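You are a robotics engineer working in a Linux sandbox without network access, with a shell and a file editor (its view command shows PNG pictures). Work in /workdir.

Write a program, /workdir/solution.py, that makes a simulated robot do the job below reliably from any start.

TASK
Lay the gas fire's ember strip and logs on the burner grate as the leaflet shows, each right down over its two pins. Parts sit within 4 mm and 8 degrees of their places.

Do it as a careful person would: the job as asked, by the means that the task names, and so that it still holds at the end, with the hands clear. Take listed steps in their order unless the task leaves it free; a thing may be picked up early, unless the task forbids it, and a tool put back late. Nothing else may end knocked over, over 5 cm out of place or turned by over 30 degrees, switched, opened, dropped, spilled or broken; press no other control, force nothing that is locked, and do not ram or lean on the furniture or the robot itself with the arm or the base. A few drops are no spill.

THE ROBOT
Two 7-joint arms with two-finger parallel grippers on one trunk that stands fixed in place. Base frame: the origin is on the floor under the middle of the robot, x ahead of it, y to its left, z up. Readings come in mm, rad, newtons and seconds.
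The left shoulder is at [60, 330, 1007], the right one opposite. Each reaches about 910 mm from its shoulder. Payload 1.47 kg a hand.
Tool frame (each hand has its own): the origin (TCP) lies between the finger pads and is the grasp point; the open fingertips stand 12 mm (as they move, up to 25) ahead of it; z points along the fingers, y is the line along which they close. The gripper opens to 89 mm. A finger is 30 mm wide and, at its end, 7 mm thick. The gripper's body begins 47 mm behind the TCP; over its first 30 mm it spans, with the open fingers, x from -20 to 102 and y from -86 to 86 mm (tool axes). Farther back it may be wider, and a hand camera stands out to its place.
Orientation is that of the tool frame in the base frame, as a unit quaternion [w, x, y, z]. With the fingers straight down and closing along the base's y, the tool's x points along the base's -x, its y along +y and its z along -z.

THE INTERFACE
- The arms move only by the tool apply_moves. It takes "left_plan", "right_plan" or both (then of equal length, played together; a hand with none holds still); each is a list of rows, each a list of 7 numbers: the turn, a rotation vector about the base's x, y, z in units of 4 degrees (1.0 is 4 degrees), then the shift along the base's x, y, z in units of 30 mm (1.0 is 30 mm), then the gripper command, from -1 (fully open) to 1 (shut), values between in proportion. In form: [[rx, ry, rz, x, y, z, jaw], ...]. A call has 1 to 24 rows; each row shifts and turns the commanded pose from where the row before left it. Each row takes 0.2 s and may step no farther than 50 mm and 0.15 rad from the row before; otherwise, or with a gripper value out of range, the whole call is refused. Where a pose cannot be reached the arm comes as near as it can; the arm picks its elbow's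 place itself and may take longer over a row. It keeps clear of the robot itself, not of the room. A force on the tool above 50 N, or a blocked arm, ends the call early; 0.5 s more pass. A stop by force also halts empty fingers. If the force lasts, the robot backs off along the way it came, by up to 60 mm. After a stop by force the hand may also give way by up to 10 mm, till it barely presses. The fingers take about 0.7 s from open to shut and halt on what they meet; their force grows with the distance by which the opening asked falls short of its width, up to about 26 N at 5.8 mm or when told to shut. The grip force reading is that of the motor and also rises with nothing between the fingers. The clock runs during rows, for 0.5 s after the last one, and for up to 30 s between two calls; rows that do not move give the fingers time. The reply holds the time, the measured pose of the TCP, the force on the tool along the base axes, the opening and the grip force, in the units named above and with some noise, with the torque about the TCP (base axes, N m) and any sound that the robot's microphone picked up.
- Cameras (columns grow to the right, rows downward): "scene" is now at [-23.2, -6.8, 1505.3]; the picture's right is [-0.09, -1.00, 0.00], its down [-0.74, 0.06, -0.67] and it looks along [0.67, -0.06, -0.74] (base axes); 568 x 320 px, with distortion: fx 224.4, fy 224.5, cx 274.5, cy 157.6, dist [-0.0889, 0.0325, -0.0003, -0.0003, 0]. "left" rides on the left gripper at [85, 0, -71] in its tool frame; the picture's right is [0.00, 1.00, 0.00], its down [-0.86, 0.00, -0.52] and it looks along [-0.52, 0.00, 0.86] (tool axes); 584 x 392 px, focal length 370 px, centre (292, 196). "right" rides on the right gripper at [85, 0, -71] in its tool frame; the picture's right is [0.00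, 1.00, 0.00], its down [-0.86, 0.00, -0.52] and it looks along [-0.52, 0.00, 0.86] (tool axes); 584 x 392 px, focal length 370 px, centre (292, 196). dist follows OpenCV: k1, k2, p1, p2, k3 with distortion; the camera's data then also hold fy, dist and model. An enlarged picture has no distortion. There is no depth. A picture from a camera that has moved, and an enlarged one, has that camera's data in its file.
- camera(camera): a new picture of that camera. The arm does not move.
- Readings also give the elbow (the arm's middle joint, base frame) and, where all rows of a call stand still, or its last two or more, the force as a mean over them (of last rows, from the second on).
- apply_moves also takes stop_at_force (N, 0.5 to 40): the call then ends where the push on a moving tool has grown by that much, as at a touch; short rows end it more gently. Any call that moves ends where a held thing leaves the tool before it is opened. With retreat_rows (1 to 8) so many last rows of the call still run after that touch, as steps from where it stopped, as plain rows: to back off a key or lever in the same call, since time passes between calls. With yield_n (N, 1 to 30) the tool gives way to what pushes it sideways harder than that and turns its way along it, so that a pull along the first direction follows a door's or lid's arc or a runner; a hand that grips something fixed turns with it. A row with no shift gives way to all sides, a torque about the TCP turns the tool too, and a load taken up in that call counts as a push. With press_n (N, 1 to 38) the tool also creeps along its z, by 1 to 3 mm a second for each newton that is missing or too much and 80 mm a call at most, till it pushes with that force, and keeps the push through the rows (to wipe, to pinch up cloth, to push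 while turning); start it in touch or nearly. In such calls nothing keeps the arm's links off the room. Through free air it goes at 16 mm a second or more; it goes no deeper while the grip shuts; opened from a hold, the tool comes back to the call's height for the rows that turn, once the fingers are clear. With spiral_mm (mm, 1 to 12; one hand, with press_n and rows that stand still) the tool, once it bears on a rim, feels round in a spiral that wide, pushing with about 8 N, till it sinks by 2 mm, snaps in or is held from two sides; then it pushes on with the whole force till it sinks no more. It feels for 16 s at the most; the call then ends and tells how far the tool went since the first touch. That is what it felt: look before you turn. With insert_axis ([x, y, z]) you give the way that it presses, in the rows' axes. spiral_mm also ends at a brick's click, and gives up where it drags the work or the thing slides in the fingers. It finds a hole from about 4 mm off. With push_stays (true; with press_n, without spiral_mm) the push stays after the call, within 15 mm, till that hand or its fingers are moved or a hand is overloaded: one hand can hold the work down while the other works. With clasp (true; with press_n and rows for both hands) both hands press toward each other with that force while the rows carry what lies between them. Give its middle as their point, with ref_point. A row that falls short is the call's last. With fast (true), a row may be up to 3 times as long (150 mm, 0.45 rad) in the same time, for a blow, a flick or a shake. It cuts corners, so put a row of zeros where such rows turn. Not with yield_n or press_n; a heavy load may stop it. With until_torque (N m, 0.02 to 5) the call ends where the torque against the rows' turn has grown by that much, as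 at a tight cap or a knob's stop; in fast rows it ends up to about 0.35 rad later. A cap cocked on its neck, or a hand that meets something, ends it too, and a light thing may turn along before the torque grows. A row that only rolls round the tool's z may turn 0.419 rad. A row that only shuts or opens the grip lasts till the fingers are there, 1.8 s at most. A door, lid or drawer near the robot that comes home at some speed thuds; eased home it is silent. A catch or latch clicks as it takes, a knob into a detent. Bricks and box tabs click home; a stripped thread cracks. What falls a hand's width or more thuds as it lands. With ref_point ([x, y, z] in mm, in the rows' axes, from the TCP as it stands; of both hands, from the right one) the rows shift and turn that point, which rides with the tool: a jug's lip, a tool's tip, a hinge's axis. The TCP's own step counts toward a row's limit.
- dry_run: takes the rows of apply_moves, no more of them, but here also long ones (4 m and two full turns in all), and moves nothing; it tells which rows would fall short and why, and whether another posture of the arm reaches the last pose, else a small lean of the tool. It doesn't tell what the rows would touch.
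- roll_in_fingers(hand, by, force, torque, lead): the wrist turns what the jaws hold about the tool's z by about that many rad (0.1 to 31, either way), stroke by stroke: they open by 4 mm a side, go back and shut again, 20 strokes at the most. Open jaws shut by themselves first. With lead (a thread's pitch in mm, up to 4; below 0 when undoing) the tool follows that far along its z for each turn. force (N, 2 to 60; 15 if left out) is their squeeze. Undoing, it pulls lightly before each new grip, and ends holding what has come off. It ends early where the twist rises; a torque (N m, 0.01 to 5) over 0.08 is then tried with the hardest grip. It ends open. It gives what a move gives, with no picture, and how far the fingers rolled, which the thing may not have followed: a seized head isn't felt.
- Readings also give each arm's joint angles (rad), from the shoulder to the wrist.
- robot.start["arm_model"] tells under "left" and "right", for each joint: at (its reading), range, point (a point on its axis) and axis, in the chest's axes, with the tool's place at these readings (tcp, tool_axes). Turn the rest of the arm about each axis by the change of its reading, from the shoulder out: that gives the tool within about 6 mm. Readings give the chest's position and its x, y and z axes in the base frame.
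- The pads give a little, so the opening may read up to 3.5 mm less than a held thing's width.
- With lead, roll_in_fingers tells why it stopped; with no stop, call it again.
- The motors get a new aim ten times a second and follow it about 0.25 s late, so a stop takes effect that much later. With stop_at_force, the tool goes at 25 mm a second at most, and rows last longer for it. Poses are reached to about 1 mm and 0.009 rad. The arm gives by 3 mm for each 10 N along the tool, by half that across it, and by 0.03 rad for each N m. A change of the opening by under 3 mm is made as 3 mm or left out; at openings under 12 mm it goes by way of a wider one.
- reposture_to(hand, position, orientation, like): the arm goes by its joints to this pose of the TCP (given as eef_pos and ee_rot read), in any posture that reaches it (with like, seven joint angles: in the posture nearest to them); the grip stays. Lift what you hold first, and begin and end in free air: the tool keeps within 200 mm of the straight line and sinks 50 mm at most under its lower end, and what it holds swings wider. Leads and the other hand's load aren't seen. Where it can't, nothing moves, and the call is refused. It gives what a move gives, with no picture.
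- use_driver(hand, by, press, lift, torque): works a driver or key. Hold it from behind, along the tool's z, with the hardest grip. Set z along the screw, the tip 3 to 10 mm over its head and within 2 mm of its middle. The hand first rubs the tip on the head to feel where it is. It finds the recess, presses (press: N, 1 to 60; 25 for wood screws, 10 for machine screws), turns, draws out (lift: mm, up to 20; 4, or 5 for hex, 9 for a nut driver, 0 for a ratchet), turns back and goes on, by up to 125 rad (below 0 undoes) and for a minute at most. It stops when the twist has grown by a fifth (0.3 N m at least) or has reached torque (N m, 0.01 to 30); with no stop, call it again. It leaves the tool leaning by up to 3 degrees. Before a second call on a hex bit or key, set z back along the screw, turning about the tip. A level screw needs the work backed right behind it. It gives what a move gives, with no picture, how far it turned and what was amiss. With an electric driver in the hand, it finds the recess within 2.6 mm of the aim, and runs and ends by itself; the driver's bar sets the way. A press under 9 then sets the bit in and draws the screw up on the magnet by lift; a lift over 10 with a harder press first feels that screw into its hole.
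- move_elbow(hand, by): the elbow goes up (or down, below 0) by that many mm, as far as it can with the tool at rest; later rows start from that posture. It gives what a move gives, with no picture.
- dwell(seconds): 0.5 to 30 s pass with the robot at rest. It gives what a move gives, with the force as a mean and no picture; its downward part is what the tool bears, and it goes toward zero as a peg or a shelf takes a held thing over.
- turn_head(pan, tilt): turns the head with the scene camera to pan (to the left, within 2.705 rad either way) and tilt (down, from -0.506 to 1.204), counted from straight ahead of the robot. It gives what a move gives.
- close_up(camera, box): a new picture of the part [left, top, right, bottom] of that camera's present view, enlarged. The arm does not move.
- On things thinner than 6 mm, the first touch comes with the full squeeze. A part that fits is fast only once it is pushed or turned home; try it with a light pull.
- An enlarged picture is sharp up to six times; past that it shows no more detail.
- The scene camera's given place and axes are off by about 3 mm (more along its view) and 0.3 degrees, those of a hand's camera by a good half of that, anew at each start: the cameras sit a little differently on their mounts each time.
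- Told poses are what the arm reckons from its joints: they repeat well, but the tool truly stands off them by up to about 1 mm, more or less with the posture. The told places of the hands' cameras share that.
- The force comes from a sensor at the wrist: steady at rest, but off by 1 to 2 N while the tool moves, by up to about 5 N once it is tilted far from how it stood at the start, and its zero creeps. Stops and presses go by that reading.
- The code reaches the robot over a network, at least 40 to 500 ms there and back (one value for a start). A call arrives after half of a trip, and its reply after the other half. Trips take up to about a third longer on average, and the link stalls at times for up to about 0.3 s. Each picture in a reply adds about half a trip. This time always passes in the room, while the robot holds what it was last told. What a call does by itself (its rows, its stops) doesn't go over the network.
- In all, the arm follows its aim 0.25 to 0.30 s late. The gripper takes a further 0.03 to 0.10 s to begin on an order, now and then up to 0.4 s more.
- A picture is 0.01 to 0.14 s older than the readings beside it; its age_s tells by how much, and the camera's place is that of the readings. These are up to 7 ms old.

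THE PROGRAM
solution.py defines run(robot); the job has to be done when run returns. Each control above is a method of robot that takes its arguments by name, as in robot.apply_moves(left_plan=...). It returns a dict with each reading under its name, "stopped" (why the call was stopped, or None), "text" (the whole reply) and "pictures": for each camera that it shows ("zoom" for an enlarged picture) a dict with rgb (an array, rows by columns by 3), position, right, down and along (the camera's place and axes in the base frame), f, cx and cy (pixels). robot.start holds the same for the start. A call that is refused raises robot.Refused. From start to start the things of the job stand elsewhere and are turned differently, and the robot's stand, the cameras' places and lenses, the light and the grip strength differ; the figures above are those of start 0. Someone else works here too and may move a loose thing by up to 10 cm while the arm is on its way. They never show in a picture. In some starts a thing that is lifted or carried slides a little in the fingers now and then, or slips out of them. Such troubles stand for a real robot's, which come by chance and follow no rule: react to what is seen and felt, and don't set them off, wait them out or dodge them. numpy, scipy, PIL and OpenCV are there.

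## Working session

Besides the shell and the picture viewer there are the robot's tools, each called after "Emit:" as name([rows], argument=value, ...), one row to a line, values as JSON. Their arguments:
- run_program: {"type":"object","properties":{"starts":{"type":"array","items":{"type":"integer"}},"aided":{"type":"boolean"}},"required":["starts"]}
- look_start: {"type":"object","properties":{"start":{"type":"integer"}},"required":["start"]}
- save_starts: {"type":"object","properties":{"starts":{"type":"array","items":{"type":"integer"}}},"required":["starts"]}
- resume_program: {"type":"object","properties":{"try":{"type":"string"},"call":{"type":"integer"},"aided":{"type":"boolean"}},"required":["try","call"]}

Start 0 reads:
t: 0.0
left_eef_pos: [432.3, 164.8, 1066.9]
left_ee_rot: [0.0, 0.0, 1.0, 0.0]
left_ft_force: [0.0, 0.0, 0.0]
left_moment: [0.0, 0.0, 0.0]
left_opening: 88.8
left_grasp_force: 0.0
left_joint angles: [0.691, -0.251, -0.239, 2.009, -0.059, 1.377, -2.67]
left_elbow: [50.0, 354.9, 1303.1]
right_eef_pos: [403.9, -225.1, 1051.6]
right_ee_rot: [0.0, 0.0, 1.0, 0.0]
right_ft_force: [0.0, 0.0, 0.0]
right_moment: [0.0, 0.0, 0.0]
right_opening: 88.8
right_grasp_force: 0.0
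right_joint angles: [1.351, -0.644, -0.785, 2.171, -0.442, 1.468, -2.419]
right_elbow: [64.0, -481.1, 1263.8]
chest position: [0.1, -0.1, 1007.0]
chest axes: [[1.0, 0.0, 0.0], [0.0, 1.0, 0.0], [0.0, 0.0, 1.0]]
head pan, tilt: [-0.086, 0.833]
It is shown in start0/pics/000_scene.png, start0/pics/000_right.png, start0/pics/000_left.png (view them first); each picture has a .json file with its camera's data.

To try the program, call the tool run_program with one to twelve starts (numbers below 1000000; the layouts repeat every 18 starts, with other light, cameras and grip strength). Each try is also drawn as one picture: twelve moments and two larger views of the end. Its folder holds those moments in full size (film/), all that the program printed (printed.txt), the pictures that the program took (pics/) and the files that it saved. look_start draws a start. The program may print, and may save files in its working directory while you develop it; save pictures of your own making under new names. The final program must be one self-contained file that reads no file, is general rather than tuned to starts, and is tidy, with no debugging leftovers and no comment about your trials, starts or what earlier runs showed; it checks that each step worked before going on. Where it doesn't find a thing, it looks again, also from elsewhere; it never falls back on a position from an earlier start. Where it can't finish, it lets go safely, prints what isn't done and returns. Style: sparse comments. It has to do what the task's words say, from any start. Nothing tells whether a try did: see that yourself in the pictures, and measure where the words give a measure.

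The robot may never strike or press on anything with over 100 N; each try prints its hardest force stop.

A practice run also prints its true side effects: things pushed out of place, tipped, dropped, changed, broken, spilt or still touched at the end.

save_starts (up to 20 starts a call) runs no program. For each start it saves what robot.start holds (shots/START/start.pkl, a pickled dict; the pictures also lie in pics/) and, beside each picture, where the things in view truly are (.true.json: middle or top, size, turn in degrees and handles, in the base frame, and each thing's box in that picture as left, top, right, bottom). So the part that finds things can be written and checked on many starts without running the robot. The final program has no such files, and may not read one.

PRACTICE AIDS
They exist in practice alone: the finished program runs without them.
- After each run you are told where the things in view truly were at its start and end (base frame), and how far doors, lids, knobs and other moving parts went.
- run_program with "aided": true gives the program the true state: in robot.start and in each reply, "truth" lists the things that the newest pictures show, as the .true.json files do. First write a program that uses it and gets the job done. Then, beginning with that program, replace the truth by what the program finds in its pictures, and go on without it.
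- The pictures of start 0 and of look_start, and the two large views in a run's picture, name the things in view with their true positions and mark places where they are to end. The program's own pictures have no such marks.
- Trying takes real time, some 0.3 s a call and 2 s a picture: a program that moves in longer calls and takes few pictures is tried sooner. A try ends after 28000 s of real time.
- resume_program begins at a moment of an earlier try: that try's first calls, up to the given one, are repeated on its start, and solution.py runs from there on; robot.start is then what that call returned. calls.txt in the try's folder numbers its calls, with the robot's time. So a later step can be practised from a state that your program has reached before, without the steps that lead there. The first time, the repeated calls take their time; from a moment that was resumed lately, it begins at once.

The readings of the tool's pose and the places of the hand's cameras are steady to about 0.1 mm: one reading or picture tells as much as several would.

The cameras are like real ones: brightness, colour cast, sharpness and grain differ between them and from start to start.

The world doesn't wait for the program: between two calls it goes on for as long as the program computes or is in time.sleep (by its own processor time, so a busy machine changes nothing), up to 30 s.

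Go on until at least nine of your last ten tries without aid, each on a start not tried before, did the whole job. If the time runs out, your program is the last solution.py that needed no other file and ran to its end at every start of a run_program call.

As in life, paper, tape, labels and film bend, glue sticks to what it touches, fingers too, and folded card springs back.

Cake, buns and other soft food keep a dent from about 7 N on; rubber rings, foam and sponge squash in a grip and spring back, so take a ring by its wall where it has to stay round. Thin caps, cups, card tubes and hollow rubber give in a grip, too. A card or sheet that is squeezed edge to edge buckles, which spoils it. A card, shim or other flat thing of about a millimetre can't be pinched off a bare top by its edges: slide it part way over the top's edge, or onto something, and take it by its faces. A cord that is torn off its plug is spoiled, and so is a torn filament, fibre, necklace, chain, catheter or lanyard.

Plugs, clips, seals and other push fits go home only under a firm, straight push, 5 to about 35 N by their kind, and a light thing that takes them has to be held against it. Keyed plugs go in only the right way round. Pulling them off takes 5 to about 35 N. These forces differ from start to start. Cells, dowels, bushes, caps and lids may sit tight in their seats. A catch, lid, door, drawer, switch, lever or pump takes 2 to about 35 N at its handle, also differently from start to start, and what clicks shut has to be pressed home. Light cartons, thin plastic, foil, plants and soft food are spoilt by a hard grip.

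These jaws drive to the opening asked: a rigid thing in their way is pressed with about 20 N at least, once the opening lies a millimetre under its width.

```bash
cd /workdir; ls -laR . | head -60; cat start0/pics/*.json
```

```text
.:
total 16
drwxr-xr-x  4 agent agent 4096 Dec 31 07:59 .
drwxr-xr-x 22 root  root  4096 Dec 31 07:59 ..
drwxr-xr-x  2 agent agent 4096 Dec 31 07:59 pics
drwxr-xr-x  3 agent agent 4096 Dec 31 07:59 start0

./pics:
total 8
drwxr-xr-x 2 agent agent 4096 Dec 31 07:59 .
drwxr-xr-x 4 agent agent 4096 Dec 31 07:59 ..

./start0:
total 12
drwxr-xr-x 3 agent agent 4096 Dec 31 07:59 .
drwxr-xr-x 4 agent agent 4096 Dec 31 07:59 ..
drwxr-xr-x 2 agent agent 4096 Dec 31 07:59 pics

./start0/pics:
total 832
drwxr-xr-x 2 agent agent   4096 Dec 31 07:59 .
drwxr-xr-x 3 agent agent   4096 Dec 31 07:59 ..
-rw-r--r-- 1 agent agent    195 Jan  1  1970 000_left.json
-rw-r--r-- 1 agent agent 300132 Jan  1  1970 000_left.png
-rw-r--r-- 1 agent agent    196 Jan  1  1970 000_right.json
-rw-r--r-- 1 agent agent 282236 Jan  1  1970 000_right.png
-rw-r--r-- 1 agent agent    274 Jan  1  1970 000_scene.json
-rw-r--r-- 1 agent agent 243180 Jan  1  1970 000_scene.png
{"position": [347.6, 164.4, 1136.9], "right": [-0.0003, 1.0, -0.0009], "down": [0.8558, 0.0007, 0.5173], "along": [0.5174, -0.0006, -0.8558], "f": 370.1, "cx": 292.0, "cy": 196.0, "age_s": 0.051}{"position": [319.0, -225.4, 1122.1], "right": [-0.0003, 1.0, -0.0008], "down": [0.8557, 0.0006, 0.5175], "along": [0.5175, -0.0006, -0.8557], "f": 370.1, "cx": 292.0, "cy": 196.0, "age_s": 0.051}{"position": [-23.2, -6.8, 1505.3], "right": [-0.0862, -0.9963, 0.0], "down": [-0.7364, 0.0637, -0.6735], "along": [0.671, -0.058, -0.7391], "f": 224.4, "cx": 274.5, "cy": 157.6, "fy": 224.5, "dist": [-0.0889, 0.0325, -0.0003,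 -0.0003, 0], "model": "radial", "age_s": 0.022}
```

View /workdir/start0/pics/000_scene.png

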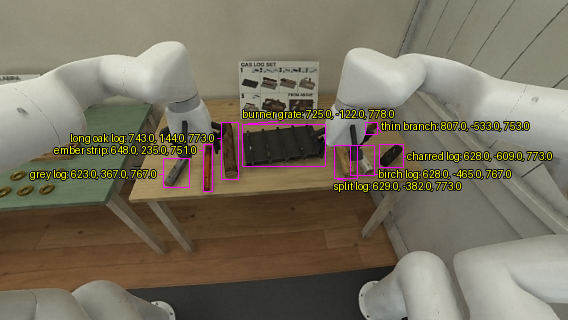

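View /workdir/start0/pics/000_right.png

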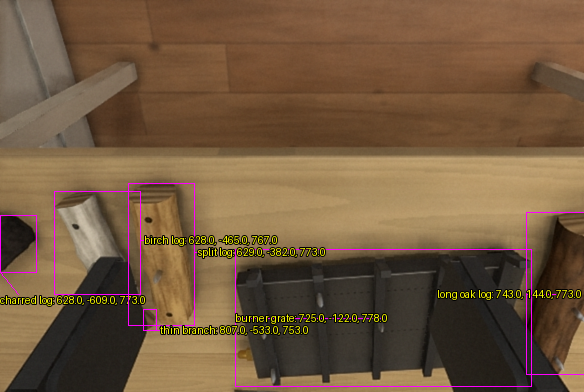

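View /workdir/start0/pics/000_left.png

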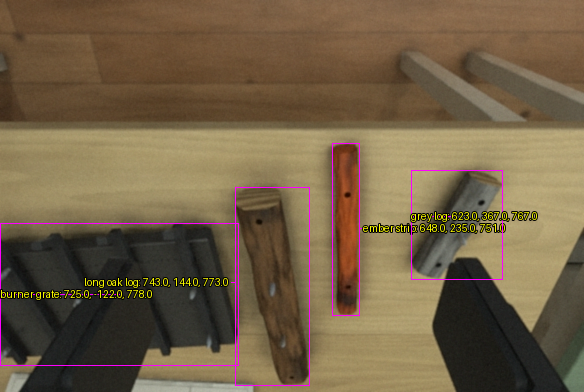

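Emit:
save_starts(starts=[0,1,2,3,4,5,6,7,8,9,10,11,12,13,14,15,16,17])

```text
shots/0: start.pkl, pics/000_scene.true.json, pics/000_right.true.json, pics/000_left.true.json
shots/1: start.pkl, pics/000_scene.true.json, pics/000_right.true.json, pics/000_left.true.json
shots/2: start.pkl, pics/000_scene.true.json, pics/000_right.true.json, pics/000_left.true.json
shots/3: start.pkl, pics/000_scene.true.json, pics/000_right.true.json, pics/000_left.true.json
shots/4: start.pkl, pics/000_scene.true.json, pics/000_right.true.json, pics/000_left.true.json
shots/5: start.pkl, pics/000_scene.true.json, pics/000_right.true.json, pics/000_left.true.json
shots/6: start.pkl, pics/000_scene.true.json, pics/000_right.true.json, pics/000_left.true.json
shots/7: start.pkl, pics/000_scene.true.json, pics/000_right.true.json, pics/000_left.true.json
shots/8: start.pkl, pics/000_scene.true.json, pics/000_right.true.json, pics/000_left.true.json
shots/9: start.pkl, pics/000_scene.true.json, pics/000_right.true.json, pics/000_left.true.json
shots/10: start.pkl, pics/000_scene.true.json, pics/000_right.true.json, pics/000_left.true.json
shots/11: start.pkl, pics/000_scene.true.json, pics/000_right.true.json, pics/000_left.true.json
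shots/12: start.pkl, pics/000_scene.true.json, pics/000_right.true.json, pics/000_left.true.json
shots/13: start.pkl, pics/000_scene.true.json, pics/000_right.true.json, pics/000_left.true.json
shots/14: start.pkl, pics/000_scene.true.json, pics/000_right.true.json, pics/000_left.true.json
shots/15: start.pkl, pics/000_scene.true.json, pics/000_right.true.json, pics/000_left.true.json
shots/16: start.pkl, pics/000_scene.true.json, pics/000_right.true.json, pics/000_left.true.json
shots/17: start.pkl, pics/000_scene.true.json, pics/000_right.true.json, pics/000_left.true.json
```

Emit:
look_start(start=1)

```text
t: 0.0
left_eef_pos: [375.7, 109.8, 1087.3]
left_ee_rot: [-0.001, 0.0, 1.0, 0.001]
left_ft_force: [0.0, 0.0, 0.0]
left_moment: [0.0, 0.0, 0.0]
left_opening: 88.8
left_grasp_force: 0.0
left_joint angles: [1.056, -0.34, -0.367, 2.012, -0.12, 1.45, -2.419]
left_elbow: [51.1, 384.1, 1300.0]
right_eef_pos: [400.5, -231.6, 1101.8]
right_ee_rot: [0.0, 0.0, 1.0, 0.0]
right_ft_force: [0.0, 0.0, 0.0]
right_moment: [0.0, 0.0, 0.0]
right_opening: 88.8
right_grasp_force: 0.1
right_joint angles: [1.358, -0.639, -0.742, 2.032, -0.415, 1.607, -2.433]
right_elbow: [63.9, -477.9, 1265.0]
chest position: [0.1, -0.1, 1007.1]
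chest axes: [[1.0, 0.0, 0.0], [0.0, 1.0, 0.0], [0.0, 0.0, 1.0]]
head pan, tilt: [-0.056, 0.845]
pictures: runs/002_start1/pics/000_scene.png, runs/002_start1/pics/000_right.png, runs/002_start1/pics/000_left.png
```

```bash
cd /workdir; cat shots/0/pics/000_scene.true.json; echo; cat shots/1/pics/000_scene.true.json; echo; python3 -c "
import pickle
d=pickle.load(open('shots/0/start.pkl','rb'))
for k,v in d.items():
    if k!='pictures': print(k,v)
print({k:{a:(b if a!='rgb' else b.shape) for a,b in v.items()} for k,v in d['pictures'].items()})
"; nproc; free -g; python3 -V; pip list 2>/dev/null
```

```text
{"time_s": 0.0, "things": [{"name": "burner grate", "centre": [725.0, -122.0, 778.0], "size": [384.0, 241.0, 76.0], "yaw": -85.0, "tilt": 0, "foot_top_z": [740.0, 816.0], "box": [242, 124, 325, 166]}, {"name": "ember strip", "centre": [648.0, 235.0, 751.0], "size": [260.0, 28.0, 22.0], "yaw": 5.0, "tilt": 0, "foot_top_z": [740.0, 762.0], "box": [203, 144, 212, 191]}, {"name": "long oak log", "centre": [743.0, 144.0, 773.0], "size": [335.0, 53.0, 67.0], "yaw": 7.0, "tilt": 0, "foot_top_z": [740.0, 807.0], "box": [221, 122, 238, 179]}, {"name": "charred log", "centre": [628.0, -609.0, 773.0], "size": [125.0, 47.0, 67.0], "yaw": 127.0, "tilt": 0, "foot_top_z": [740.0, 807.0], "box": [379, 144, 403, 167]}, {"name": "split log", "centre": [629.0, -382.0, 773.0], "size": [190.0, 47.0, 67.0], "yaw": -1.0, "tilt": 0, "foot_top_z": [740.0, 807.0], "box": [334, 145, 357, 178]}, {"name": "birch log", "centre": [628.0, -465.0, 767.0], "size": [165.0, 39.0, 55.0], "yaw": 7.0, "tilt": 0, "foot_top_z": [740.0, 795.0], "box": [350, 145, 374, 175]}, {"name": "grey log", "centre": [623.0, 367.0, 767.0], "size": [145.0, 39.0, 55.0], "yaw": 162.0, "tilt": 0, "foot_top_z": [740.0, 795.0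], "box": [163, 158, 189, 187]}, {"name": "thin branch", "centre": [807.0, -533.0, 753.0], "size": [225.0, 29.0, 26.0], "yaw": -61.0, "tilt": 0, "foot_top_z": [740.0, 766.0], "box": [365, 122, 377, 134]}]}
{"time_s": 0.0, "things": [{"name": "burner grate", "centre": [648.0, -125.0, 778.0], "size": [384.0, 241.0, 76.0], "yaw": -89.0, "tilt": 0, "foot_top_z": [740.0, 816.0], "box": [245, 126, 345, 177]}, {"name": "ember strip", "centre": [746.0, 244.0, 751.0], "size": [260.0, 28.0, 22.0], "yaw": -7.0, "tilt": 0, "foot_top_z": [740.0, 762.0], "box": [191, 144, 206, 169]}, {"name": "long oak log", "centre": [749.0, 133.0, 773.0], "size": [335.0, 53.0, 67.0], "yaw": 1.0, "tilt": 0, "foot_top_z": [740.0, 807.0], "box": [220, 108, 238, 175]}, {"name": "charred log", "centre": [627.0, -605.0, 773.0], "size": [125.0, 47.0, 67.0], "yaw": 102.0, "tilt": 0, "foot_top_z": [740.0, 807.0], "box": [400, 144, 436, 163]}, {"name": "split log", "centre": [640.0, -372.0, 773.0], "size": [190.0, 47.0, 67.0], "yaw": 6.0, "tilt": 0, "foot_top_z": [740.0, 807.0], "box": [346, 132, 375, 177]}, {"name": "birch log", "centre": [677.0, -472.0, 767.0], "size": [165.0, 39.0, 55.0], "yaw": -1.0, "tilt": 0, "foot_top_z": [740.0, 795.0], "box": [370, 129, 393, 165]}, {"name": "grey log", "centre": [575.0, 368.0, 767.0], "size": [145.0, 39.0, 55.0], "yaw": -56.0, "tilt": 0, "foot_top_z": [740.0, 795.0], "box": [141, 162, 184, 190]}, {"name": "thin branch", "centre": [916.0, -491.0, 753.0], "size": [225.0, 29.0, 26.0], "yaw": 152.0, "tilt": 0, "foot_top_z": [740.0, 766.0]}]}
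stopped None
text t: 0.0
left_eef_pos: [432.3, 164.8, 1066.9]
left_ee_rot: [0.0, 0.0, 1.0, 0.0]
left_ft_force: [0.0, 0.0, 0.0]
left_moment: [0.0, 0.0, 0.0]
left_opening: 88.8
left_grasp_force: 0.0
left_joint angles: [0.691, -0.251, -0.239, 2.009, -0.059, 1.377, -2.67]
left_elbow: [50.0, 354.9, 1303.1]
right_eef_pos: [403.9, -225.1, 1051.6]
right_ee_rot: [0.0, 0.0, 1.0, 0.0]
right_ft_force: [0.0, 0.0, 0.0]
right_moment: [0.0, 0.0, 0.0]
right_opening: 88.8
right_grasp_force: 0.0
right_joint angles: [1.351, -0.644, -0.785, 2.171, -0.442, 1.468, -2.419]
right_elbow: [64.0, -481.1, 1263.8]
chest position: [0.1, -0.1, 1007.0]
chest axes: [[1.0, 0.0, 0.0], [0.0, 1.0, 0.0], [0.0, 0.0, 1.0]]
head pan, tilt: [-0.086, 0.833]
t 0.0
left_eef_pos [432.3, 164.8, 1066.9]
left_ee_rot [0.0, 0.0, 1.0, 0.0]
left_ft_force [0.0, 0.0, 0.0]
left_moment [0.0, 0.0, 0.0]
left_opening 88.8
left_grasp_force 0.0
left_joint angles [0.691, -0.251, -0.239, 2.009, -0.059, 1.377, -2.67]
left_elbow [50.0, 354.9, 1303.1]
right_eef_pos [403.9, -225.1, 1051.6]
right_ee_rot [0.0, 0.0, 1.0, 0.0]
right_ft_force [0.0, 0.0, 0.0]
right_moment [0.0, 0.0, 0.0]
right_opening 88.8
right_grasp_force 0.0
right_joint angles [1.351, -0.644, -0.785, 2.171, -0.442, 1.468, -2.419]
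right_elbow [64.0, -481.1, 1263.8]
chest position [0.1, -0.1, 1007.0]
chest axes [[1.0, 0.0, 0.0], [0.0, 1.0, 0.0], [0.0, 0.0, 1.0]]
head pan, tilt [-0.086, 0.833]
arm_model {'left': {'at': [0.6915, -0.2515, -0.23876, 2.00905, -0.05986, 1.37741, -2.67018], 'range': [[-3.05433, 3.05433], [-2.02458, 2.05949], [-3.05433, 3.05433], [-0.05236, 3.15905], [-3.05433, 3.05433], [-1.65806, 3.10669], [-3.05433, 3.05433]], 'point': [[60.0, 330.0, 0.0], [60.0, 330.0, 0.0], [3.8, 376.5, 283.8], [49.8, 354.6, 296.5], [364.6, 199.3, 306.6], [364.6, 199.3, 306.6], [432.3, 164.8, 209.6]], 'axis': [[0.0, 0.0, -1.0], [0.6377, 0.7703, 0.0], [0.1917, -0.1587, -0.9685], [0.4431, 0.8945, -0.0589], [-0.8743, 0.4457, 0.1921], [0.4542, 0.8909, -0.0001], [0.0, 0.0001, 1.0]], 'slides': [False, False, False, False, False, False, False], 'tcp': [432.3, 164.7, 59.8], 'tool_axes': [[-1.0, 0.0, 0.0], [0.0, 1.0, -0.0001], [0.0, -0.0001, -1.0]]}, 'right': {'at': [1.35019, -0.6442, -0.78627, 2.17171, -0.44157, 1.46817, -2.41833], 'range': [[-3.05433, 3.05433], [-2.02458, 2.05949], [-3.05433, 3.05433], [-0.05236, 3.15905], [-3.05433, 3.05433], [-1.65806, 3.10669], [-3.05433, 3.05433]], 'point': [[60.0, -330.0, 0.0], [60.0, -330.0, 0.0], [21.5, -501.7, 234.3], [64.2, -480.9, 256.6], [347.0, -275.5, 291.3], [347.0, -275.5, 291.3], [404.0, -225.2, 194.3]], 'axis': [[0.0, 0.0, 1.0], [-0.9758, 0.2188, 0.0], [-0.1314, -0.586, 0.7996], [-0.5656, 0.7067, 0.425], [0.7458, 0.6583, -0.1021], [-0.6618, 0.7497, -0.0001], [0.0003, 0.0001, -1.0]], 'slides': [False, False, False, False, False, False, False], 'tcp': [404.0, -225.2, 44.5], 'tool_axes': [[-1.0, 0.0001, -0.0003], [0.0001, 1.0, 0.0001], [0.0003, 0.0001, -1.0]]}}
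{'scene': {'position': array([ -23.2,   -6.8, 1505.3]), 'right': array([-0.0862, -0.9963,  0.    ]), 'down': array([-0.7364,  0.0637, -0.6735]), 'along': array([ 0.671 , -0.058 , -0.7391]), 'f': 224.4, 'cx': 274.5, 'cy': 157.6, 'fy': 224.5, 'dist': array([-0.0889,  0.0325, -0.0003, -0.0003,  0.    ]), 'model': 'radial', 'age_s': 0.022, 'rgb': (320, 568, 3)}, 'right': {'position': array([ 319. , -225.4, 1122.1]), 'right': array([-3.e-04,  1.e+00, -8.e-04]), 'down': array([8.557e-01, 6.000e-04, 5.175e-01]), 'along': array([ 5.175e-01, -6.000e-04, -8.557e-01]), 'f': 370.1, 'cx': 292.0, 'cy': 196.0, 'age_s': 0.051, 'rgb': (392, 584, 3)}, 'left': {'position': array([ 347.6,  164.4, 1136.9]), 'right': array([-3.e-04,  1.e+00, -9.e-04]), 'down': array([8.558e-01, 7.000e-04, 5.173e-01]), 'along': array([ 5.174e-01, -6.000e-04, -8.558e-01]), 'f': 370.1, 'cx': 292.0, 'cy': 196.0, 'age_s': 0.051, 'rgb': (392, 584, 3)}}
2
               total        used        free      shared  buff/cache   available
Mem:               3           0           3           0           0           3
Swap:              0           0           0
Python 3.13.15
```

View /workdir/runs/002_start1/pics/000_scene.png

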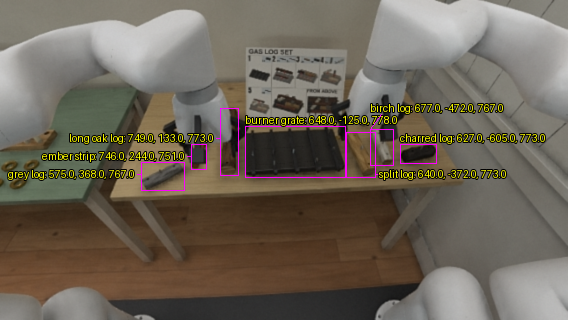

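```bash
cd /workdir; python3 -c "
import json,pickle,numpy as np
from PIL import Image
ims=[]
for s in range(18):
    th={}
    for c in ['scene','left','right']:
        for t in json.load(open(f'shots/{s}/pics/000_{c}.true.json'))['things']:
            th[t['name']]=t
    d=pickle.load(open(f'shots/{s}/start.pkl','rb'))
    print('start',s,d['chest position'],d['head pan, tilt'],d['pictures']['scene']['position'], d['pictures']['scene']['f'],d['pictures']['left']['f'])
    for n,t in th.items(): print('   ',n,t['centre'],t['size'],t['yaw'],t['tilt'],t['foot_top_z'],{k:v for k,v in t.items() if k not in ('name','centre','size','yaw','tilt','foot_top_z','box')})
    ims.append(d['pictures']['scene']['rgb'])
for k in range(2):
    Image.fromarray(np.vstack([np.hstack(ims[k*9+i*3:k*9+i*3+3]) for i in range(3)])).save(f'pics/all{k}.png')
"; python3 -c "
import cv2,scipy,numpy,PIL;print(cv2.__version__,scipy.__version__,numpy.__version__,PIL.__version__)
import importlib
for m in ['torch','sklearn','matplotlib','skimage','numba','jax','mujoco']:
    try: importlib.import_module(m); print(m,'ok')
    except Exception as e: print(m,'no')
"; which gcc g++ cc
```

```text
start 0 [0.1, -0.1, 1007.0] [-0.086, 0.833] [ -23.2   -6.8 1505.3] 224.4 370.1
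    burner grate [725.0, -122.0, 778.0] [384.0, 241.0, 76.0] -85.0 0 [740.0, 816.0] {}
    ember strip [648.0, 235.0, 751.0] [260.0, 28.0, 22.0] 5.0 0 [740.0, 762.0] {}
    long oak log [743.0, 144.0, 773.0] [335.0, 53.0, 67.0] 7.0 0 [740.0, 807.0] {}
    charred log [628.0, -609.0, 773.0] [125.0, 47.0, 67.0] 127.0 0 [740.0, 807.0] {}
    split log [629.0, -382.0, 773.0] [190.0, 47.0, 67.0] -1.0 0 [740.0, 807.0] {}
    birch log [628.0, -465.0, 767.0] [165.0, 39.0, 55.0] 7.0 0 [740.0, 795.0] {}
    grey log [623.0, 367.0, 767.0] [145.0, 39.0, 55.0] 162.0 0 [740.0, 795.0] {}
    thin branch [807.0, -533.0, 753.0] [225.0, 29.0, 26.0] -61.0 0 [740.0, 766.0] {}
start 1 [0.1, -0.1, 1007.1] [-0.056, 0.845] [ -23.7   -4.4 1504.2] 264.4 370.1
    burner grate [648.0, -125.0, 778.0] [384.0, 241.0, 76.0] -89.0 0 [740.0, 816.0] {}
    ember strip [746.0, 244.0, 751.0] [260.0, 28.0, 22.0] -7.0 0 [740.0, 762.0] {}
    long oak log [749.0, 133.0, 773.0] [335.0, 53.0, 67.0] 1.0 0 [740.0, 807.0] {}
    charred log [627.0, -605.0, 773.0] [125.0, 47.0, 67.0] 102.0 0 [740.0, 807.0] {}
    split log [640.0, -372.0, 773.0] [190.0, 47.0, 67.0] 6.0 0 [740.0, 807.0] {}
    birch log [677.0, -472.0, 767.0] [165.0, 39.0, 55.0] -1.0 0 [740.0, 795.0] {}
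    grey log [575.0, 368.0, 767.0] [145.0, 39.0, 55.0] -56.0 0 [740.0, 795.0] {}
    thin branch [916.0, -491.0, 753.0] [225.0, 29.0, 26.0] 152.0 0 [740.0, 766.0] {}
start 2 [0.1, 0.1, 1006.8] [-0.002, 0.665] [-1.5700e+01 -1.0000e-01  1.5191e+03] 287.6 370.1
    burner grate [655.0, -128.0, 778.0] [384.0, 241.0, 76.0] -89.0 0 [740.0, 816.0] {}
    ember strip [677.0, 255.0, 751.0] [260.0, 28.0, 22.0] 14.0 0 [740.0, 762.0] {}
    long oak log [724.0, 145.0, 773.0] [335.0, 53.0, 67.0] 4.0 0 [740.0, 807.0] {}
    charred log [656.0, -589.0, 773.0] [125.0, 47.0, 67.0] -74.0 0 [740.0, 807.0] {}
    split log [632.0, -375.0, 773.0] [190.0, 47.0, 67.0] 0.0 0 [740.0, 807.0] {}
    birch log [602.0, -445.0, 767.0] [165.0, 39.0, 55.0] -5.0 0 [740.0, 795.0] {}
    grey log [684.0, 394.0, 767.0] [145.0, 39.0, 55.0] -17.0 0 [740.0, 795.0] {}
    thin branch [842.0, -222.0, 753.0] [225.0, 29.0, 26.0] -104.0 0 [740.0, 766.0] {}
start 3 [-0.1, 0.1, 1007.0] [-0.007, 0.838] [-2.3200e+01 -5.0000e-01  1.5048e+03] 285.5 370.1
    burner grate [671.0, -164.0, 778.0] [384.0, 241.0, 76.0] -85.0 0 [740.0, 816.0] {}
    ember strip [685.0, 187.0, 751.0] [260.0, 28.0, 22.0] 179.0 0 [740.0, 762.0] {}
    long oak log [710.0, 95.0, 773.0] [335.0, 53.0, 67.0] 0.0 0 [740.0, 807.0] {}
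    charred log [663.0, -663.0, 773.0] [125.0, 47.0, 67.0] 179.0 0 [740.0, 807.0] {}
    split log [626.0, -413.0, 773.0] [190.0, 47.0, 67.0] 3.0 0 [740.0, 807.0] {}
    birch log [661.0, -522.0, 767.0] [165.0, 39.0, 55.0] -28.0 0 [740.0, 795.0] {}
    grey log [649.0, 298.0, 767.0] [145.0, 39.0, 55.0] 57.0 0 [740.0, 795.0] {}
    thin branch [864.0, -233.0, 753.0] [225.0, 29.0, 26.0] -87.0 0 [740.0, 766.0] {}
start 4 [-0.1, 0.1, 1007.0] [0.061, 0.665] [ -15.9    5.3 1519.1] 258.0 370.1
    burner grate [685.0, -117.0, 778.0] [384.0, 241.0, 76.0] -83.0 0 [740.0, 816.0] {}
    ember strip [690.0, 224.0, 751.0] [260.0, 28.0, 22.0] -2.0 0 [740.0, 762.0] {}
    long oak log [701.0, 150.0, 773.0] [335.0, 53.0, 67.0] 5.0 0 [740.0, 807.0] {}
    charred log [614.0, -564.0, 773.0] [125.0, 47.0, 67.0] -43.0 0 [740.0, 807.0] {}
    split log [696.0, -377.0, 773.0] [190.0, 47.0, 67.0] 3.0 0 [740.0, 807.0] {}
    birch log [671.0, -454.0, 767.0] [165.0, 39.0, 55.0] -8.0 0 [740.0, 795.0] {}
    grey log [729.0, 334.0, 767.0] [145.0, 39.0, 55.0] 70.0 0 [740.0, 795.0] {}
    thin branch [854.0, -570.0, 753.0] [225.0, 29.0, 26.0] 161.0 0 [740.0, 766.0] {}
start 5 [0.0, 0.2, 1007.1] [-0.073, 0.822] [ -22.7   -5.7 1506.1] 269.4 370.1
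    burner grate [727.0, -169.0, 778.0] [384.0, 241.0, 76.0] -97.0 0 [740.0, 816.0] {}
    ember strip [707.0, 183.0, 751.0] [260.0, 28.0, 22.0] -4.0 0 [740.0, 762.0] {}
    long oak log [738.0, 93.0, 773.0] [335.0, 53.0, 67.0] -4.0 0 [740.0, 807.0] {}
    charred log [597.0, -663.0, 773.0] [125.0, 47.0, 67.0] 116.0 0 [740.0, 807.0] {}
    split log [652.0, -423.0, 773.0] [190.0, 47.0, 67.0] -3.0 0 [740.0, 807.0] {}
    birch log [620.0, -499.0, 767.0] [165.0, 39.0, 55.0] -170.0 0 [740.0, 795.0] {}
    grey log [637.0, 271.0, 767.0] [145.0, 39.0, 55.0] 159.0 0 [740.0, 795.0] {}
    thin branch [812.0, -568.0, 753.0] [225.0, 29.0, 26.0] 90.0 0 [740.0, 766.0] {}
start 6 [0.1, 0.0, 1007.2] [0.035, 0.829] [ -22.9    2.7 1505.5] 258.8 370.1
    burner grate [666.0, -144.0, 778.0] [384.0, 241.0, 76.0] -89.0 0 [740.0, 816.0] {}
    ember strip [752.0, 208.0, 751.0] [260.0, 28.0, 22.0] -8.0 0 [740.0, 762.0] {}
    long oak log [691.0, 99.0, 773.0] [335.0, 53.0, 67.0] 1.0 0 [740.0, 807.0] {}
    charred log [574.0, -675.0, 773.0] [125.0, 47.0, 67.0] 2.0 0 [740.0, 807.0] {}
    split log [686.0, -401.0, 773.0] [190.0, 47.0, 67.0] 3.0 0 [740.0, 807.0] {}
    birch log [677.0, -506.0, 767.0] [165.0, 39.0, 55.0] -15.0 0 [740.0, 795.0] {}
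    grey log [646.0, 346.0, 767.0] [145.0, 39.0, 55.0] -56.0 0 [740.0, 795.0] {}
    thin branch [889.0, -366.0, 753.0] [225.0, 29.0, 26.0] 120.0 0 [740.0, 766.0] {}
start 7 [-0.1, 0.2, 1006.8] [0.059, 1.011] [ -33.1    4.2 1492. ] 267.2 370.1
    burner grate [681.0, -95.0, 778.0] [384.0, 241.0, 76.0] -92.0 0 [740.0, 816.0] {}
    ember strip [711.0, 232.0, 751.0] [260.0, 28.0, 22.0] -1.0 0 [740.0, 762.0] {}
    long oak log [704.0, 160.0, 773.0] [335.0, 53.0, 67.0] 0.0 0 [740.0, 807.0] {}
    charred log [630.0, -593.0, 773.0] [125.0, 47.0, 67.0] 34.0 0 [740.0, 807.0] {}
    split log [668.0, -372.0, 773.0] [190.0, 47.0, 67.0] 0.0 0 [740.0, 807.0] {}
    birch log [669.0, -454.0, 767.0] [165.0, 39.0, 55.0] 13.0 0 [740.0, 795.0] {}
    grey log [691.0, 351.0, 767.0] [145.0, 39.0, 55.0] 74.0 0 [740.0, 795.0] {}
    thin branch [853.0, -505.0, 753.0] [225.0, 29.0, 26.0] 80.0 0 [740.0, 766.0] {}
start 8 [0.1, 0.1, 1007.1] [-0.154, 0.857] [ -25.1  -11.9 1503.3] 209.9 370.1
    burner grate [717.0, 15.0, 778.0] [384.0, 241.0, 76.0] 1.0 0 [740.0, 816.0] {}
    ember strip [669.0, 276.0, 751.0] [260.0, 28.0, 22.0] 2.0 0 [740.0, 762.0] {}
    long oak log [727.0, 213.0, 773.0] [335.0, 53.0, 67.0] 0.0 0 [740.0, 807.0] {}
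    charred log [591.0, -531.0, 773.0] [125.0, 47.0, 67.0] 147.0 0 [740.0, 807.0] {}
    split log [628.0, -248.0, 773.0] [190.0, 47.0, 67.0] 2.0 0 [740.0, 807.0] {}
    birch log [661.0, -416.0, 767.0] [165.0, 39.0, 55.0] -13.0 0 [740.0, 795.0] {}
    grey log [709.0, 433.0, 767.0] [145.0, 39.0, 55.0] -33.0 0 [740.0, 795.0] {}
    thin branch [818.0, -379.0, 753.0] [225.0, 29.0, 26.0] -106.0 0 [740.0, 766.0] {}
start 9 [0.1, 0.1, 1007.0] [-0.035, 0.831] [ -22.9   -2.7 1505.4] 264.0 370.1
    burner grate [677.0, -119.0, 778.0] [384.0, 241.0, 76.0] 86.0 0 [740.0, 816.0] {}
    ember strip [748.0, 220.0, 751.0] [260.0, 28.0, 22.0] 6.0 0 [740.0, 762.0] {}
    long oak log [748.0, 131.0, 773.0] [335.0, 53.0, 67.0] -1.0 0 [740.0, 807.0] {}
    charred log [664.0, -643.0, 773.0] [125.0, 47.0, 67.0] 156.0 0 [740.0, 807.0] {}
    split log [635.0, -361.0, 773.0] [190.0, 47.0, 67.0] -1.0 0 [740.0, 807.0] {}
    birch log [640.0, -510.0, 767.0] [165.0, 39.0, 55.0] -39.0 0 [740.0, 795.0] {}
    grey log [681.0, 300.0, 767.0] [145.0, 39.0, 55.0] -5.0 0 [740.0, 795.0] {}
    thin branch [908.0, -516.0, 753.0] [225.0, 29.0, 26.0] 179.0 0 [740.0, 766.0] {}
    drip pan [575.0, 924.0, 745.0] [52.0, 52.0, 10.0] -90.0 0 [740.0, 750.0] {}
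start 10 [-0.2, -0.0, 1007.0] [0.005, 0.817] [-2.2100e+01  4.0000e-01  1.5065e+03] 281.8 370.1
    burner grate [696.0, -63.0, 778.0] [384.0, 241.0, 76.0] -94.0 0 [740.0, 816.0] {}
    ember strip [699.0, 280.0, 751.0] [260.0, 28.0, 22.0] 2.0 0 [740.0, 762.0] {}
    long oak log [742.0, 200.0, 773.0] [335.0, 53.0, 67.0] -1.0 0 [740.0, 807.0] {}
    charred log [732.0, -601.0, 773.0] [125.0, 47.0, 67.0] -87.0 0 [740.0, 807.0] {}
    split log [647.0, -314.0, 773.0] [190.0, 47.0, 67.0] -1.0 0 [740.0, 807.0] {}
    birch log [665.0, -411.0, 767.0] [165.0, 39.0, 55.0] -1.0 0 [740.0, 795.0] {}
    grey log [656.0, 377.0, 767.0] [145.0, 39.0, 55.0] 23.0 0 [740.0, 795.0] {}
    thin branch [878.0, -445.0, 753.0] [225.0, 29.0, 26.0] 97.0 0 [740.0, 766.0] {}
start 11 [0.0, 0.1, 1007.1] [-0.073, 0.836] [ -23.3   -5.9 1504.9] 284.1 370.1
    burner grate [663.0, -162.0, 778.0] [384.0, 241.0, 76.0] -89.0 0 [740.0, 816.0] {}
    ember strip [777.0, 201.0, 751.0] [260.0, 28.0, 22.0] 6.0 0 [740.0, 762.0] {}
    long oak log [712.0, 102.0, 773.0] [335.0, 53.0, 67.0] 1.0 0 [740.0, 807.0] {}
    charred log [650.0, -626.0, 773.0] [125.0, 47.0, 67.0] 21.0 0 [740.0, 807.0] {}
    split log [625.0, -420.0, 773.0] [190.0, 47.0, 67.0] -1.0 0 [740.0, 807.0] {}
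    birch log [603.0, -521.0, 767.0] [165.0, 39.0, 55.0] -9.0 0 [740.0, 795.0] {}
    grey log [703.0, 346.0, 767.0] [145.0, 39.0, 55.0] 36.0 0 [740.0, 795.0] {}
    thin branch [882.0, -516.0, 753.0] [225.0, 29.0, 26.0] -99.0 0 [740.0, 766.0] {}
start 12 [0.0, -0.0, 1007.0] [0.042, 0.829] [ -22.8    3.3 1505.6] 216.0 370.1
    burner grate [708.0, -103.0, 778.0] [384.0, 241.0, 76.0] -84.0 0 [740.0, 816.0] {}
    ember strip [668.0, 255.0, 751.0] [260.0, 28.0, 22.0] 6.0 0 [740.0, 762.0] {}
    long oak log [710.0, 145.0, 773.0] [335.0, 53.0, 67.0] 0.0 0 [740.0, 807.0] {}
    charred log [633.0, -613.0, 773.0] [125.0, 47.0, 67.0] -18.0 0 [740.0, 807.0] {}
    split log [735.0, -348.0, 773.0] [190.0, 47.0, 67.0] 1.0 0 [740.0, 807.0] {}
    birch log [618.0, -453.0, 767.0] [165.0, 39.0, 55.0] 174.0 0 [740.0, 795.0] {}
    grey log [648.0, 421.0, 767.0] [145.0, 39.0, 55.0] 125.0 0 [740.0, 795.0] {}
start 13 [0.0, 0.1, 1007.0] [-0.194, 0.822] [ -23.9  -15.4 1506.1] 288.7 370.1
    burner grate [737.0, -179.0, 778.0] [384.0, 241.0, 76.0] -175.0 0 [740.0, 816.0] {}
    ember strip [694.0, 134.0, 751.0] [260.0, 28.0, 22.0] 10.0 0 [740.0, 762.0] {}
    long oak log [726.0, 44.0, 773.0] [335.0, 53.0, 67.0] -2.0 0 [740.0, 807.0] {}
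    charred log [690.0, -659.0, 773.0] [125.0, 47.0, 67.0] 175.0 0 [740.0, 807.0] {}
    split log [655.0, -456.0, 773.0] [190.0, 47.0, 67.0] 175.0 0 [740.0, 807.0] {}
    birch log [632.0, -545.0, 767.0] [165.0, 39.0, 55.0] 6.0 0 [740.0, 795.0] {}
    grey log [600.0, 215.0, 767.0] [145.0, 39.0, 55.0] 6.0 0 [740.0, 795.0] {}
    thin branch [838.0, -560.0, 753.0] [225.0, 29.0, 26.0] 102.0 0 [740.0, 766.0] {}
start 14 [-0.1, 0.0, 1006.9] [-0.096, 0.817] [ -22.5   -7.7 1506.6] 258.9 370.1
    burner grate [742.0, -118.0, 778.0] [384.0, 241.0, 76.0] -6.0 0 [740.0, 816.0] {}
    ember strip [715.0, 241.0, 751.0] [260.0, 28.0, 22.0] 4.0 0 [740.0, 762.0] {}
    long oak log [752.0, 129.0, 773.0] [335.0, 53.0, 67.0] 12.0 0 [740.0, 807.0] {}
    charred log [593.0, -599.0, 773.0] [125.0, 47.0, 67.0] -47.0 0 [740.0, 807.0] {}
    split log [626.0, -330.0, 773.0] [190.0, 47.0, 67.0] -14.0 0 [740.0, 807.0] {}
    birch log [610.0, -425.0, 767.0] [165.0, 39.0, 55.0] -5.0 0 [740.0, 795.0] {}
    grey log [750.0, 385.0, 767.0] [145.0, 39.0, 55.0] 85.0 0 [740.0, 795.0] {}
    thin branch [903.0, -485.0, 753.0] [225.0, 29.0, 26.0] -174.0 0 [740.0, 766.0] {}
start 15 [-0.1, -0.0, 1007.1] [-0.154, 0.855] [ -25.   -11.9 1503.4] 229.8 370.1
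    burner grate [652.0, -153.0, 778.0] [384.0, 241.0, 76.0] -92.0 0 [740.0, 816.0] {}
    ember strip [704.0, 186.0, 751.0] [260.0, 28.0, 22.0] 0.0 0 [740.0, 762.0] {}
    long oak log [710.0, 99.0, 773.0] [335.0, 53.0, 67.0] -1.0 0 [740.0, 807.0] {}
    charred log [645.0, -679.0, 773.0] [125.0, 47.0, 67.0] -125.0 0 [740.0, 807.0] {}
    split log [720.0, -420.0, 773.0] [190.0, 47.0, 67.0] 1.0 0 [740.0, 807.0] {}
    birch log [623.0, -549.0, 767.0] [165.0, 39.0, 55.0] 1.0 0 [740.0, 795.0] {}
    grey log [694.0, 297.0, 767.0] [145.0, 39.0, 55.0] 57.0 0 [740.0, 795.0] {}
    thin branch [815.0, -260.0, 753.0] [225.0, 29.0, 26.0] 92.0 0 [740.0, 766.0] {}
start 16 [-0.1, -0.1, 1007.0] [-0.105, 0.836] [ -23.5   -8.2 1505. ] 247.2 370.1
    burner grate [700.0, -109.0, 778.0] [384.0, 241.0, 76.0] -89.0 0 [740.0, 816.0] {}
    ember strip [733.0, 240.0, 751.0] [260.0, 28.0, 22.0] 2.0 0 [740.0, 762.0] {}
    long oak log [750.0, 147.0, 773.0] [335.0, 53.0, 67.0] -6.0 0 [740.0, 807.0] {}
    charred log [753.0, -577.0, 773.0] [125.0, 47.0, 67.0] 86.0 0 [740.0, 807.0] {}
    split log [641.0, -358.0, 773.0] [190.0, 47.0, 67.0] 176.0 0 [740.0, 807.0] {}
    birch log [716.0, -455.0, 767.0] [165.0, 39.0, 55.0] 0.0 0 [740.0, 795.0] {}
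    grey log [713.0, 334.0, 767.0] [145.0, 39.0, 55.0] -33.0 0 [740.0, 795.0] {}
    thin branch [878.0, -368.0, 753.0] [225.0, 29.0, 26.0] 180.0 0 [740.0, 766.0] {}
start 17 [0.2, 0.2, 1007.0] [-0.108, 0.831] [ -23.2   -8.6 1505.5] 286.7 370.1
    burner grate [711.0, -165.0, 778.0] [384.0, 241.0, 76.0] -94.0 0 [740.0, 816.0] {}
    ember strip [688.0, 211.0, 751.0] [260.0, 28.0, 22.0] 176.0 0 [740.0, 762.0] {}
    long oak log [723.0, 87.0, 773.0] [335.0, 53.0, 67.0] -2.0 0 [740.0, 807.0] {}
    charred log [567.0, -598.0, 773.0] [125.0, 47.0, 67.0] 93.0 0 [740.0, 807.0] {}
    split log [663.0, -417.0, 773.0] [190.0, 47.0, 67.0] 4.0 0 [740.0, 807.0] {}
    birch log [671.0, -564.0, 767.0] [165.0, 39.0, 55.0] -88.0 0 [740.0, 795.0] {}
    grey log [712.0, 324.0, 767.0] [145.0, 39.0, 55.0] -56.0 0 [740.0, 795.0] {}
    thin branch [837.0, -584.0, 753.0] [225.0, 29.0, 26.0] 55.0 0 [740.0, 766.0] {}
4.12.0 1.16.1 2.3.5 12.3.0
torch no
sklearn no
matplotlib no
skimage no
numba no
jax no
mujoco okwhich: no gcc in (/usr/local/sbin:/usr/local/bin:/usr/sbin:/usr/bin:/sbin:/bin)
which: no g++ in (/usr/local/sbin:/usr/local/bin:/usr/sbin:/usr/bin:/sbin:/bin)
which: no cc in (/usr/local/sbin:/usr/local/bin:/usr/sbin:/usr/bin:/sbin:/bin)
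```

View /workdir/pics/all0.png

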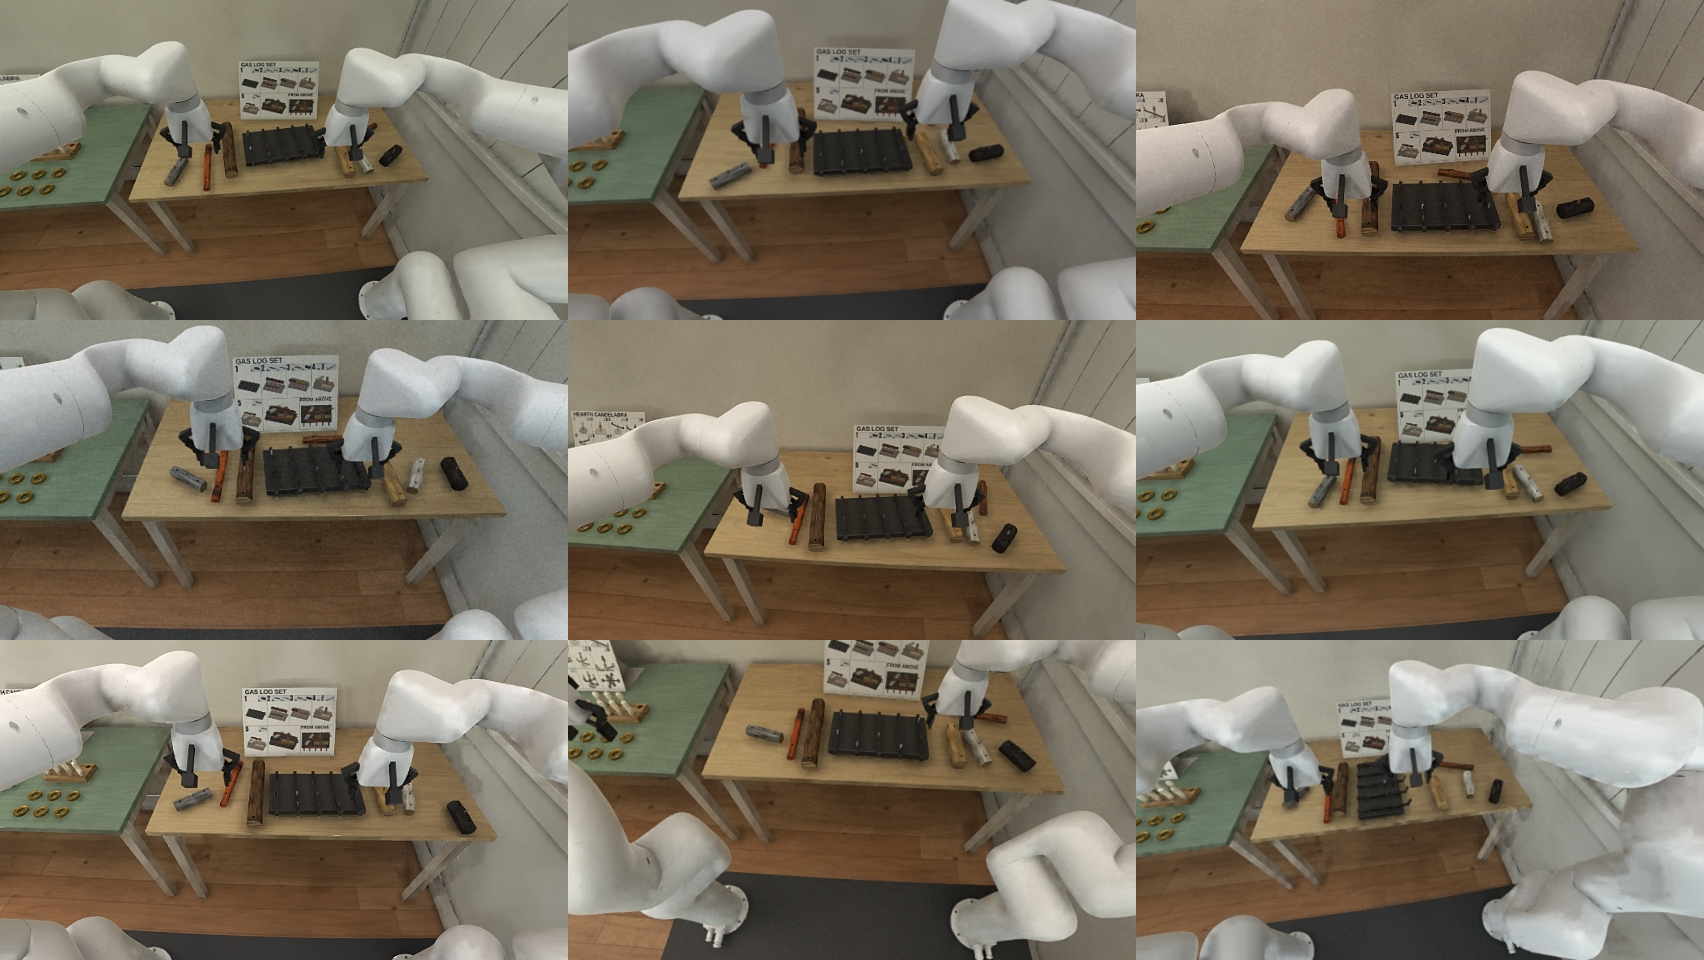

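View /workdir/pics/all1.png

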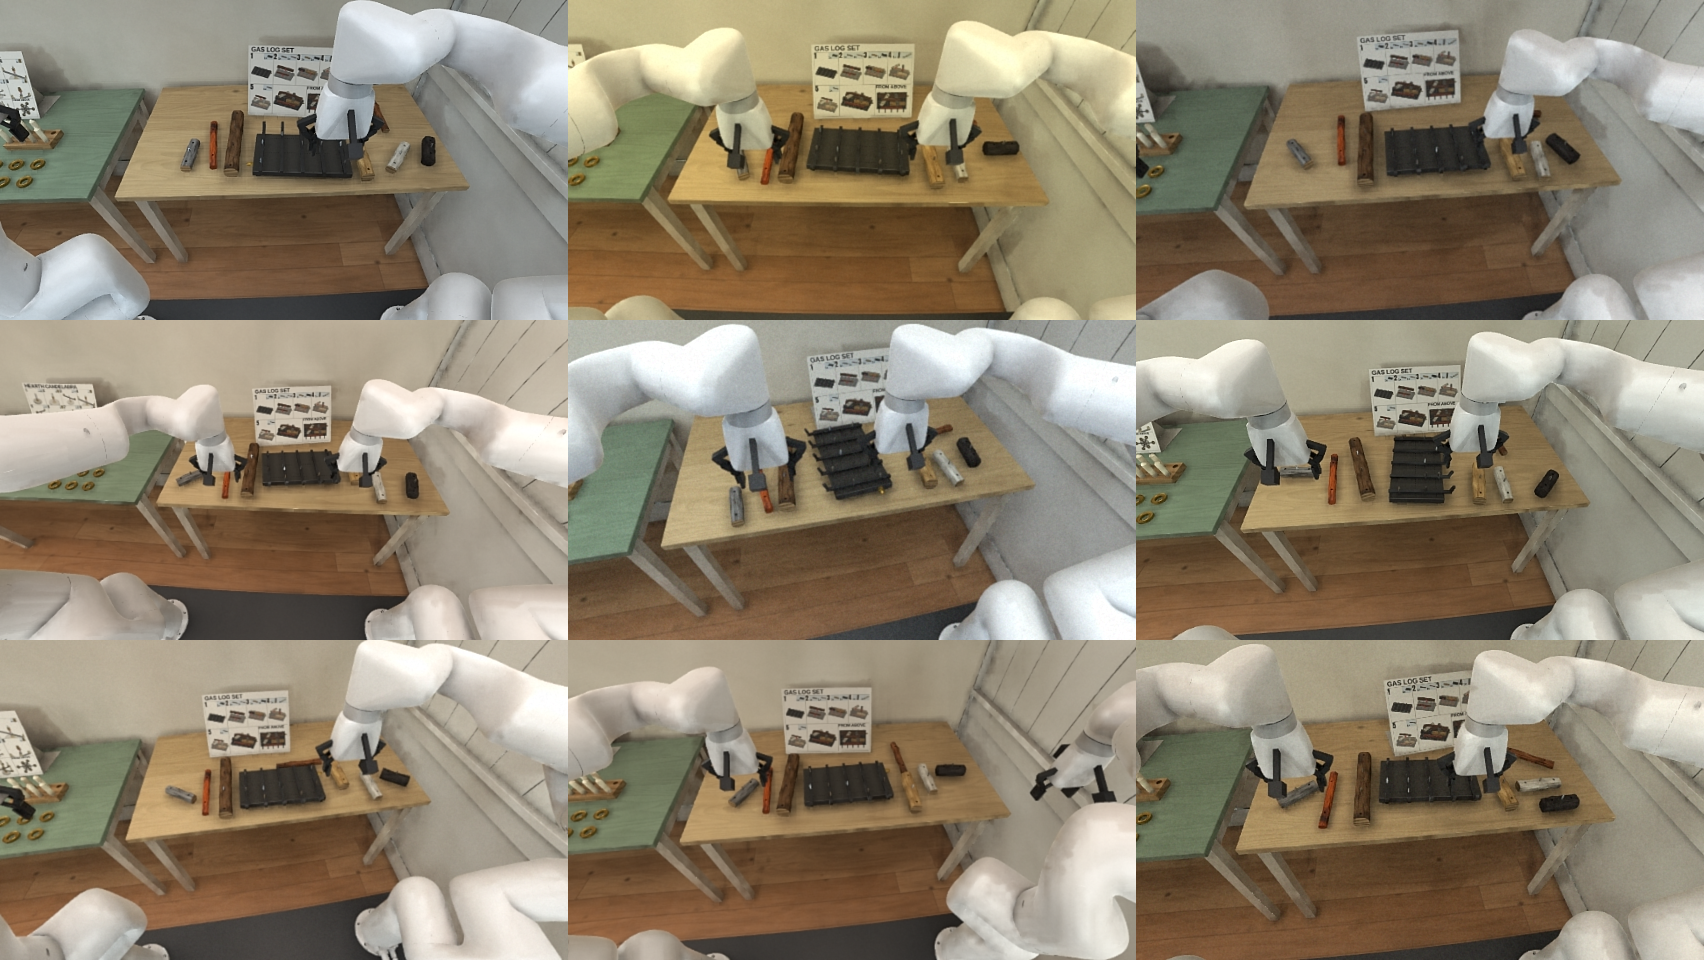

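```bash
cd /workdir; cat > solution.py <<'EOF'
def run(robot):
    r = robot.close_up(camera="scene", box=[232, 38, 356, 124])
    print(r["text"]); print({k:(v if k!='rgb' else v.shape) for k,v in r["pictures"]["zoom"].items()})
    for b in ([240,50,300,86],[292,50,352,86],[240,84,300,120],[292,84,352,120],[240,50,272,86],[268,50,300,86],[235,120,345,182]):
        r = robot.close_up(camera="scene", box=b)
        print({k:(v if k!='rgb' else v.shape) for k,v in r["pictures"]["zoom"].items()})
EOF
```

```text
(no output)
```

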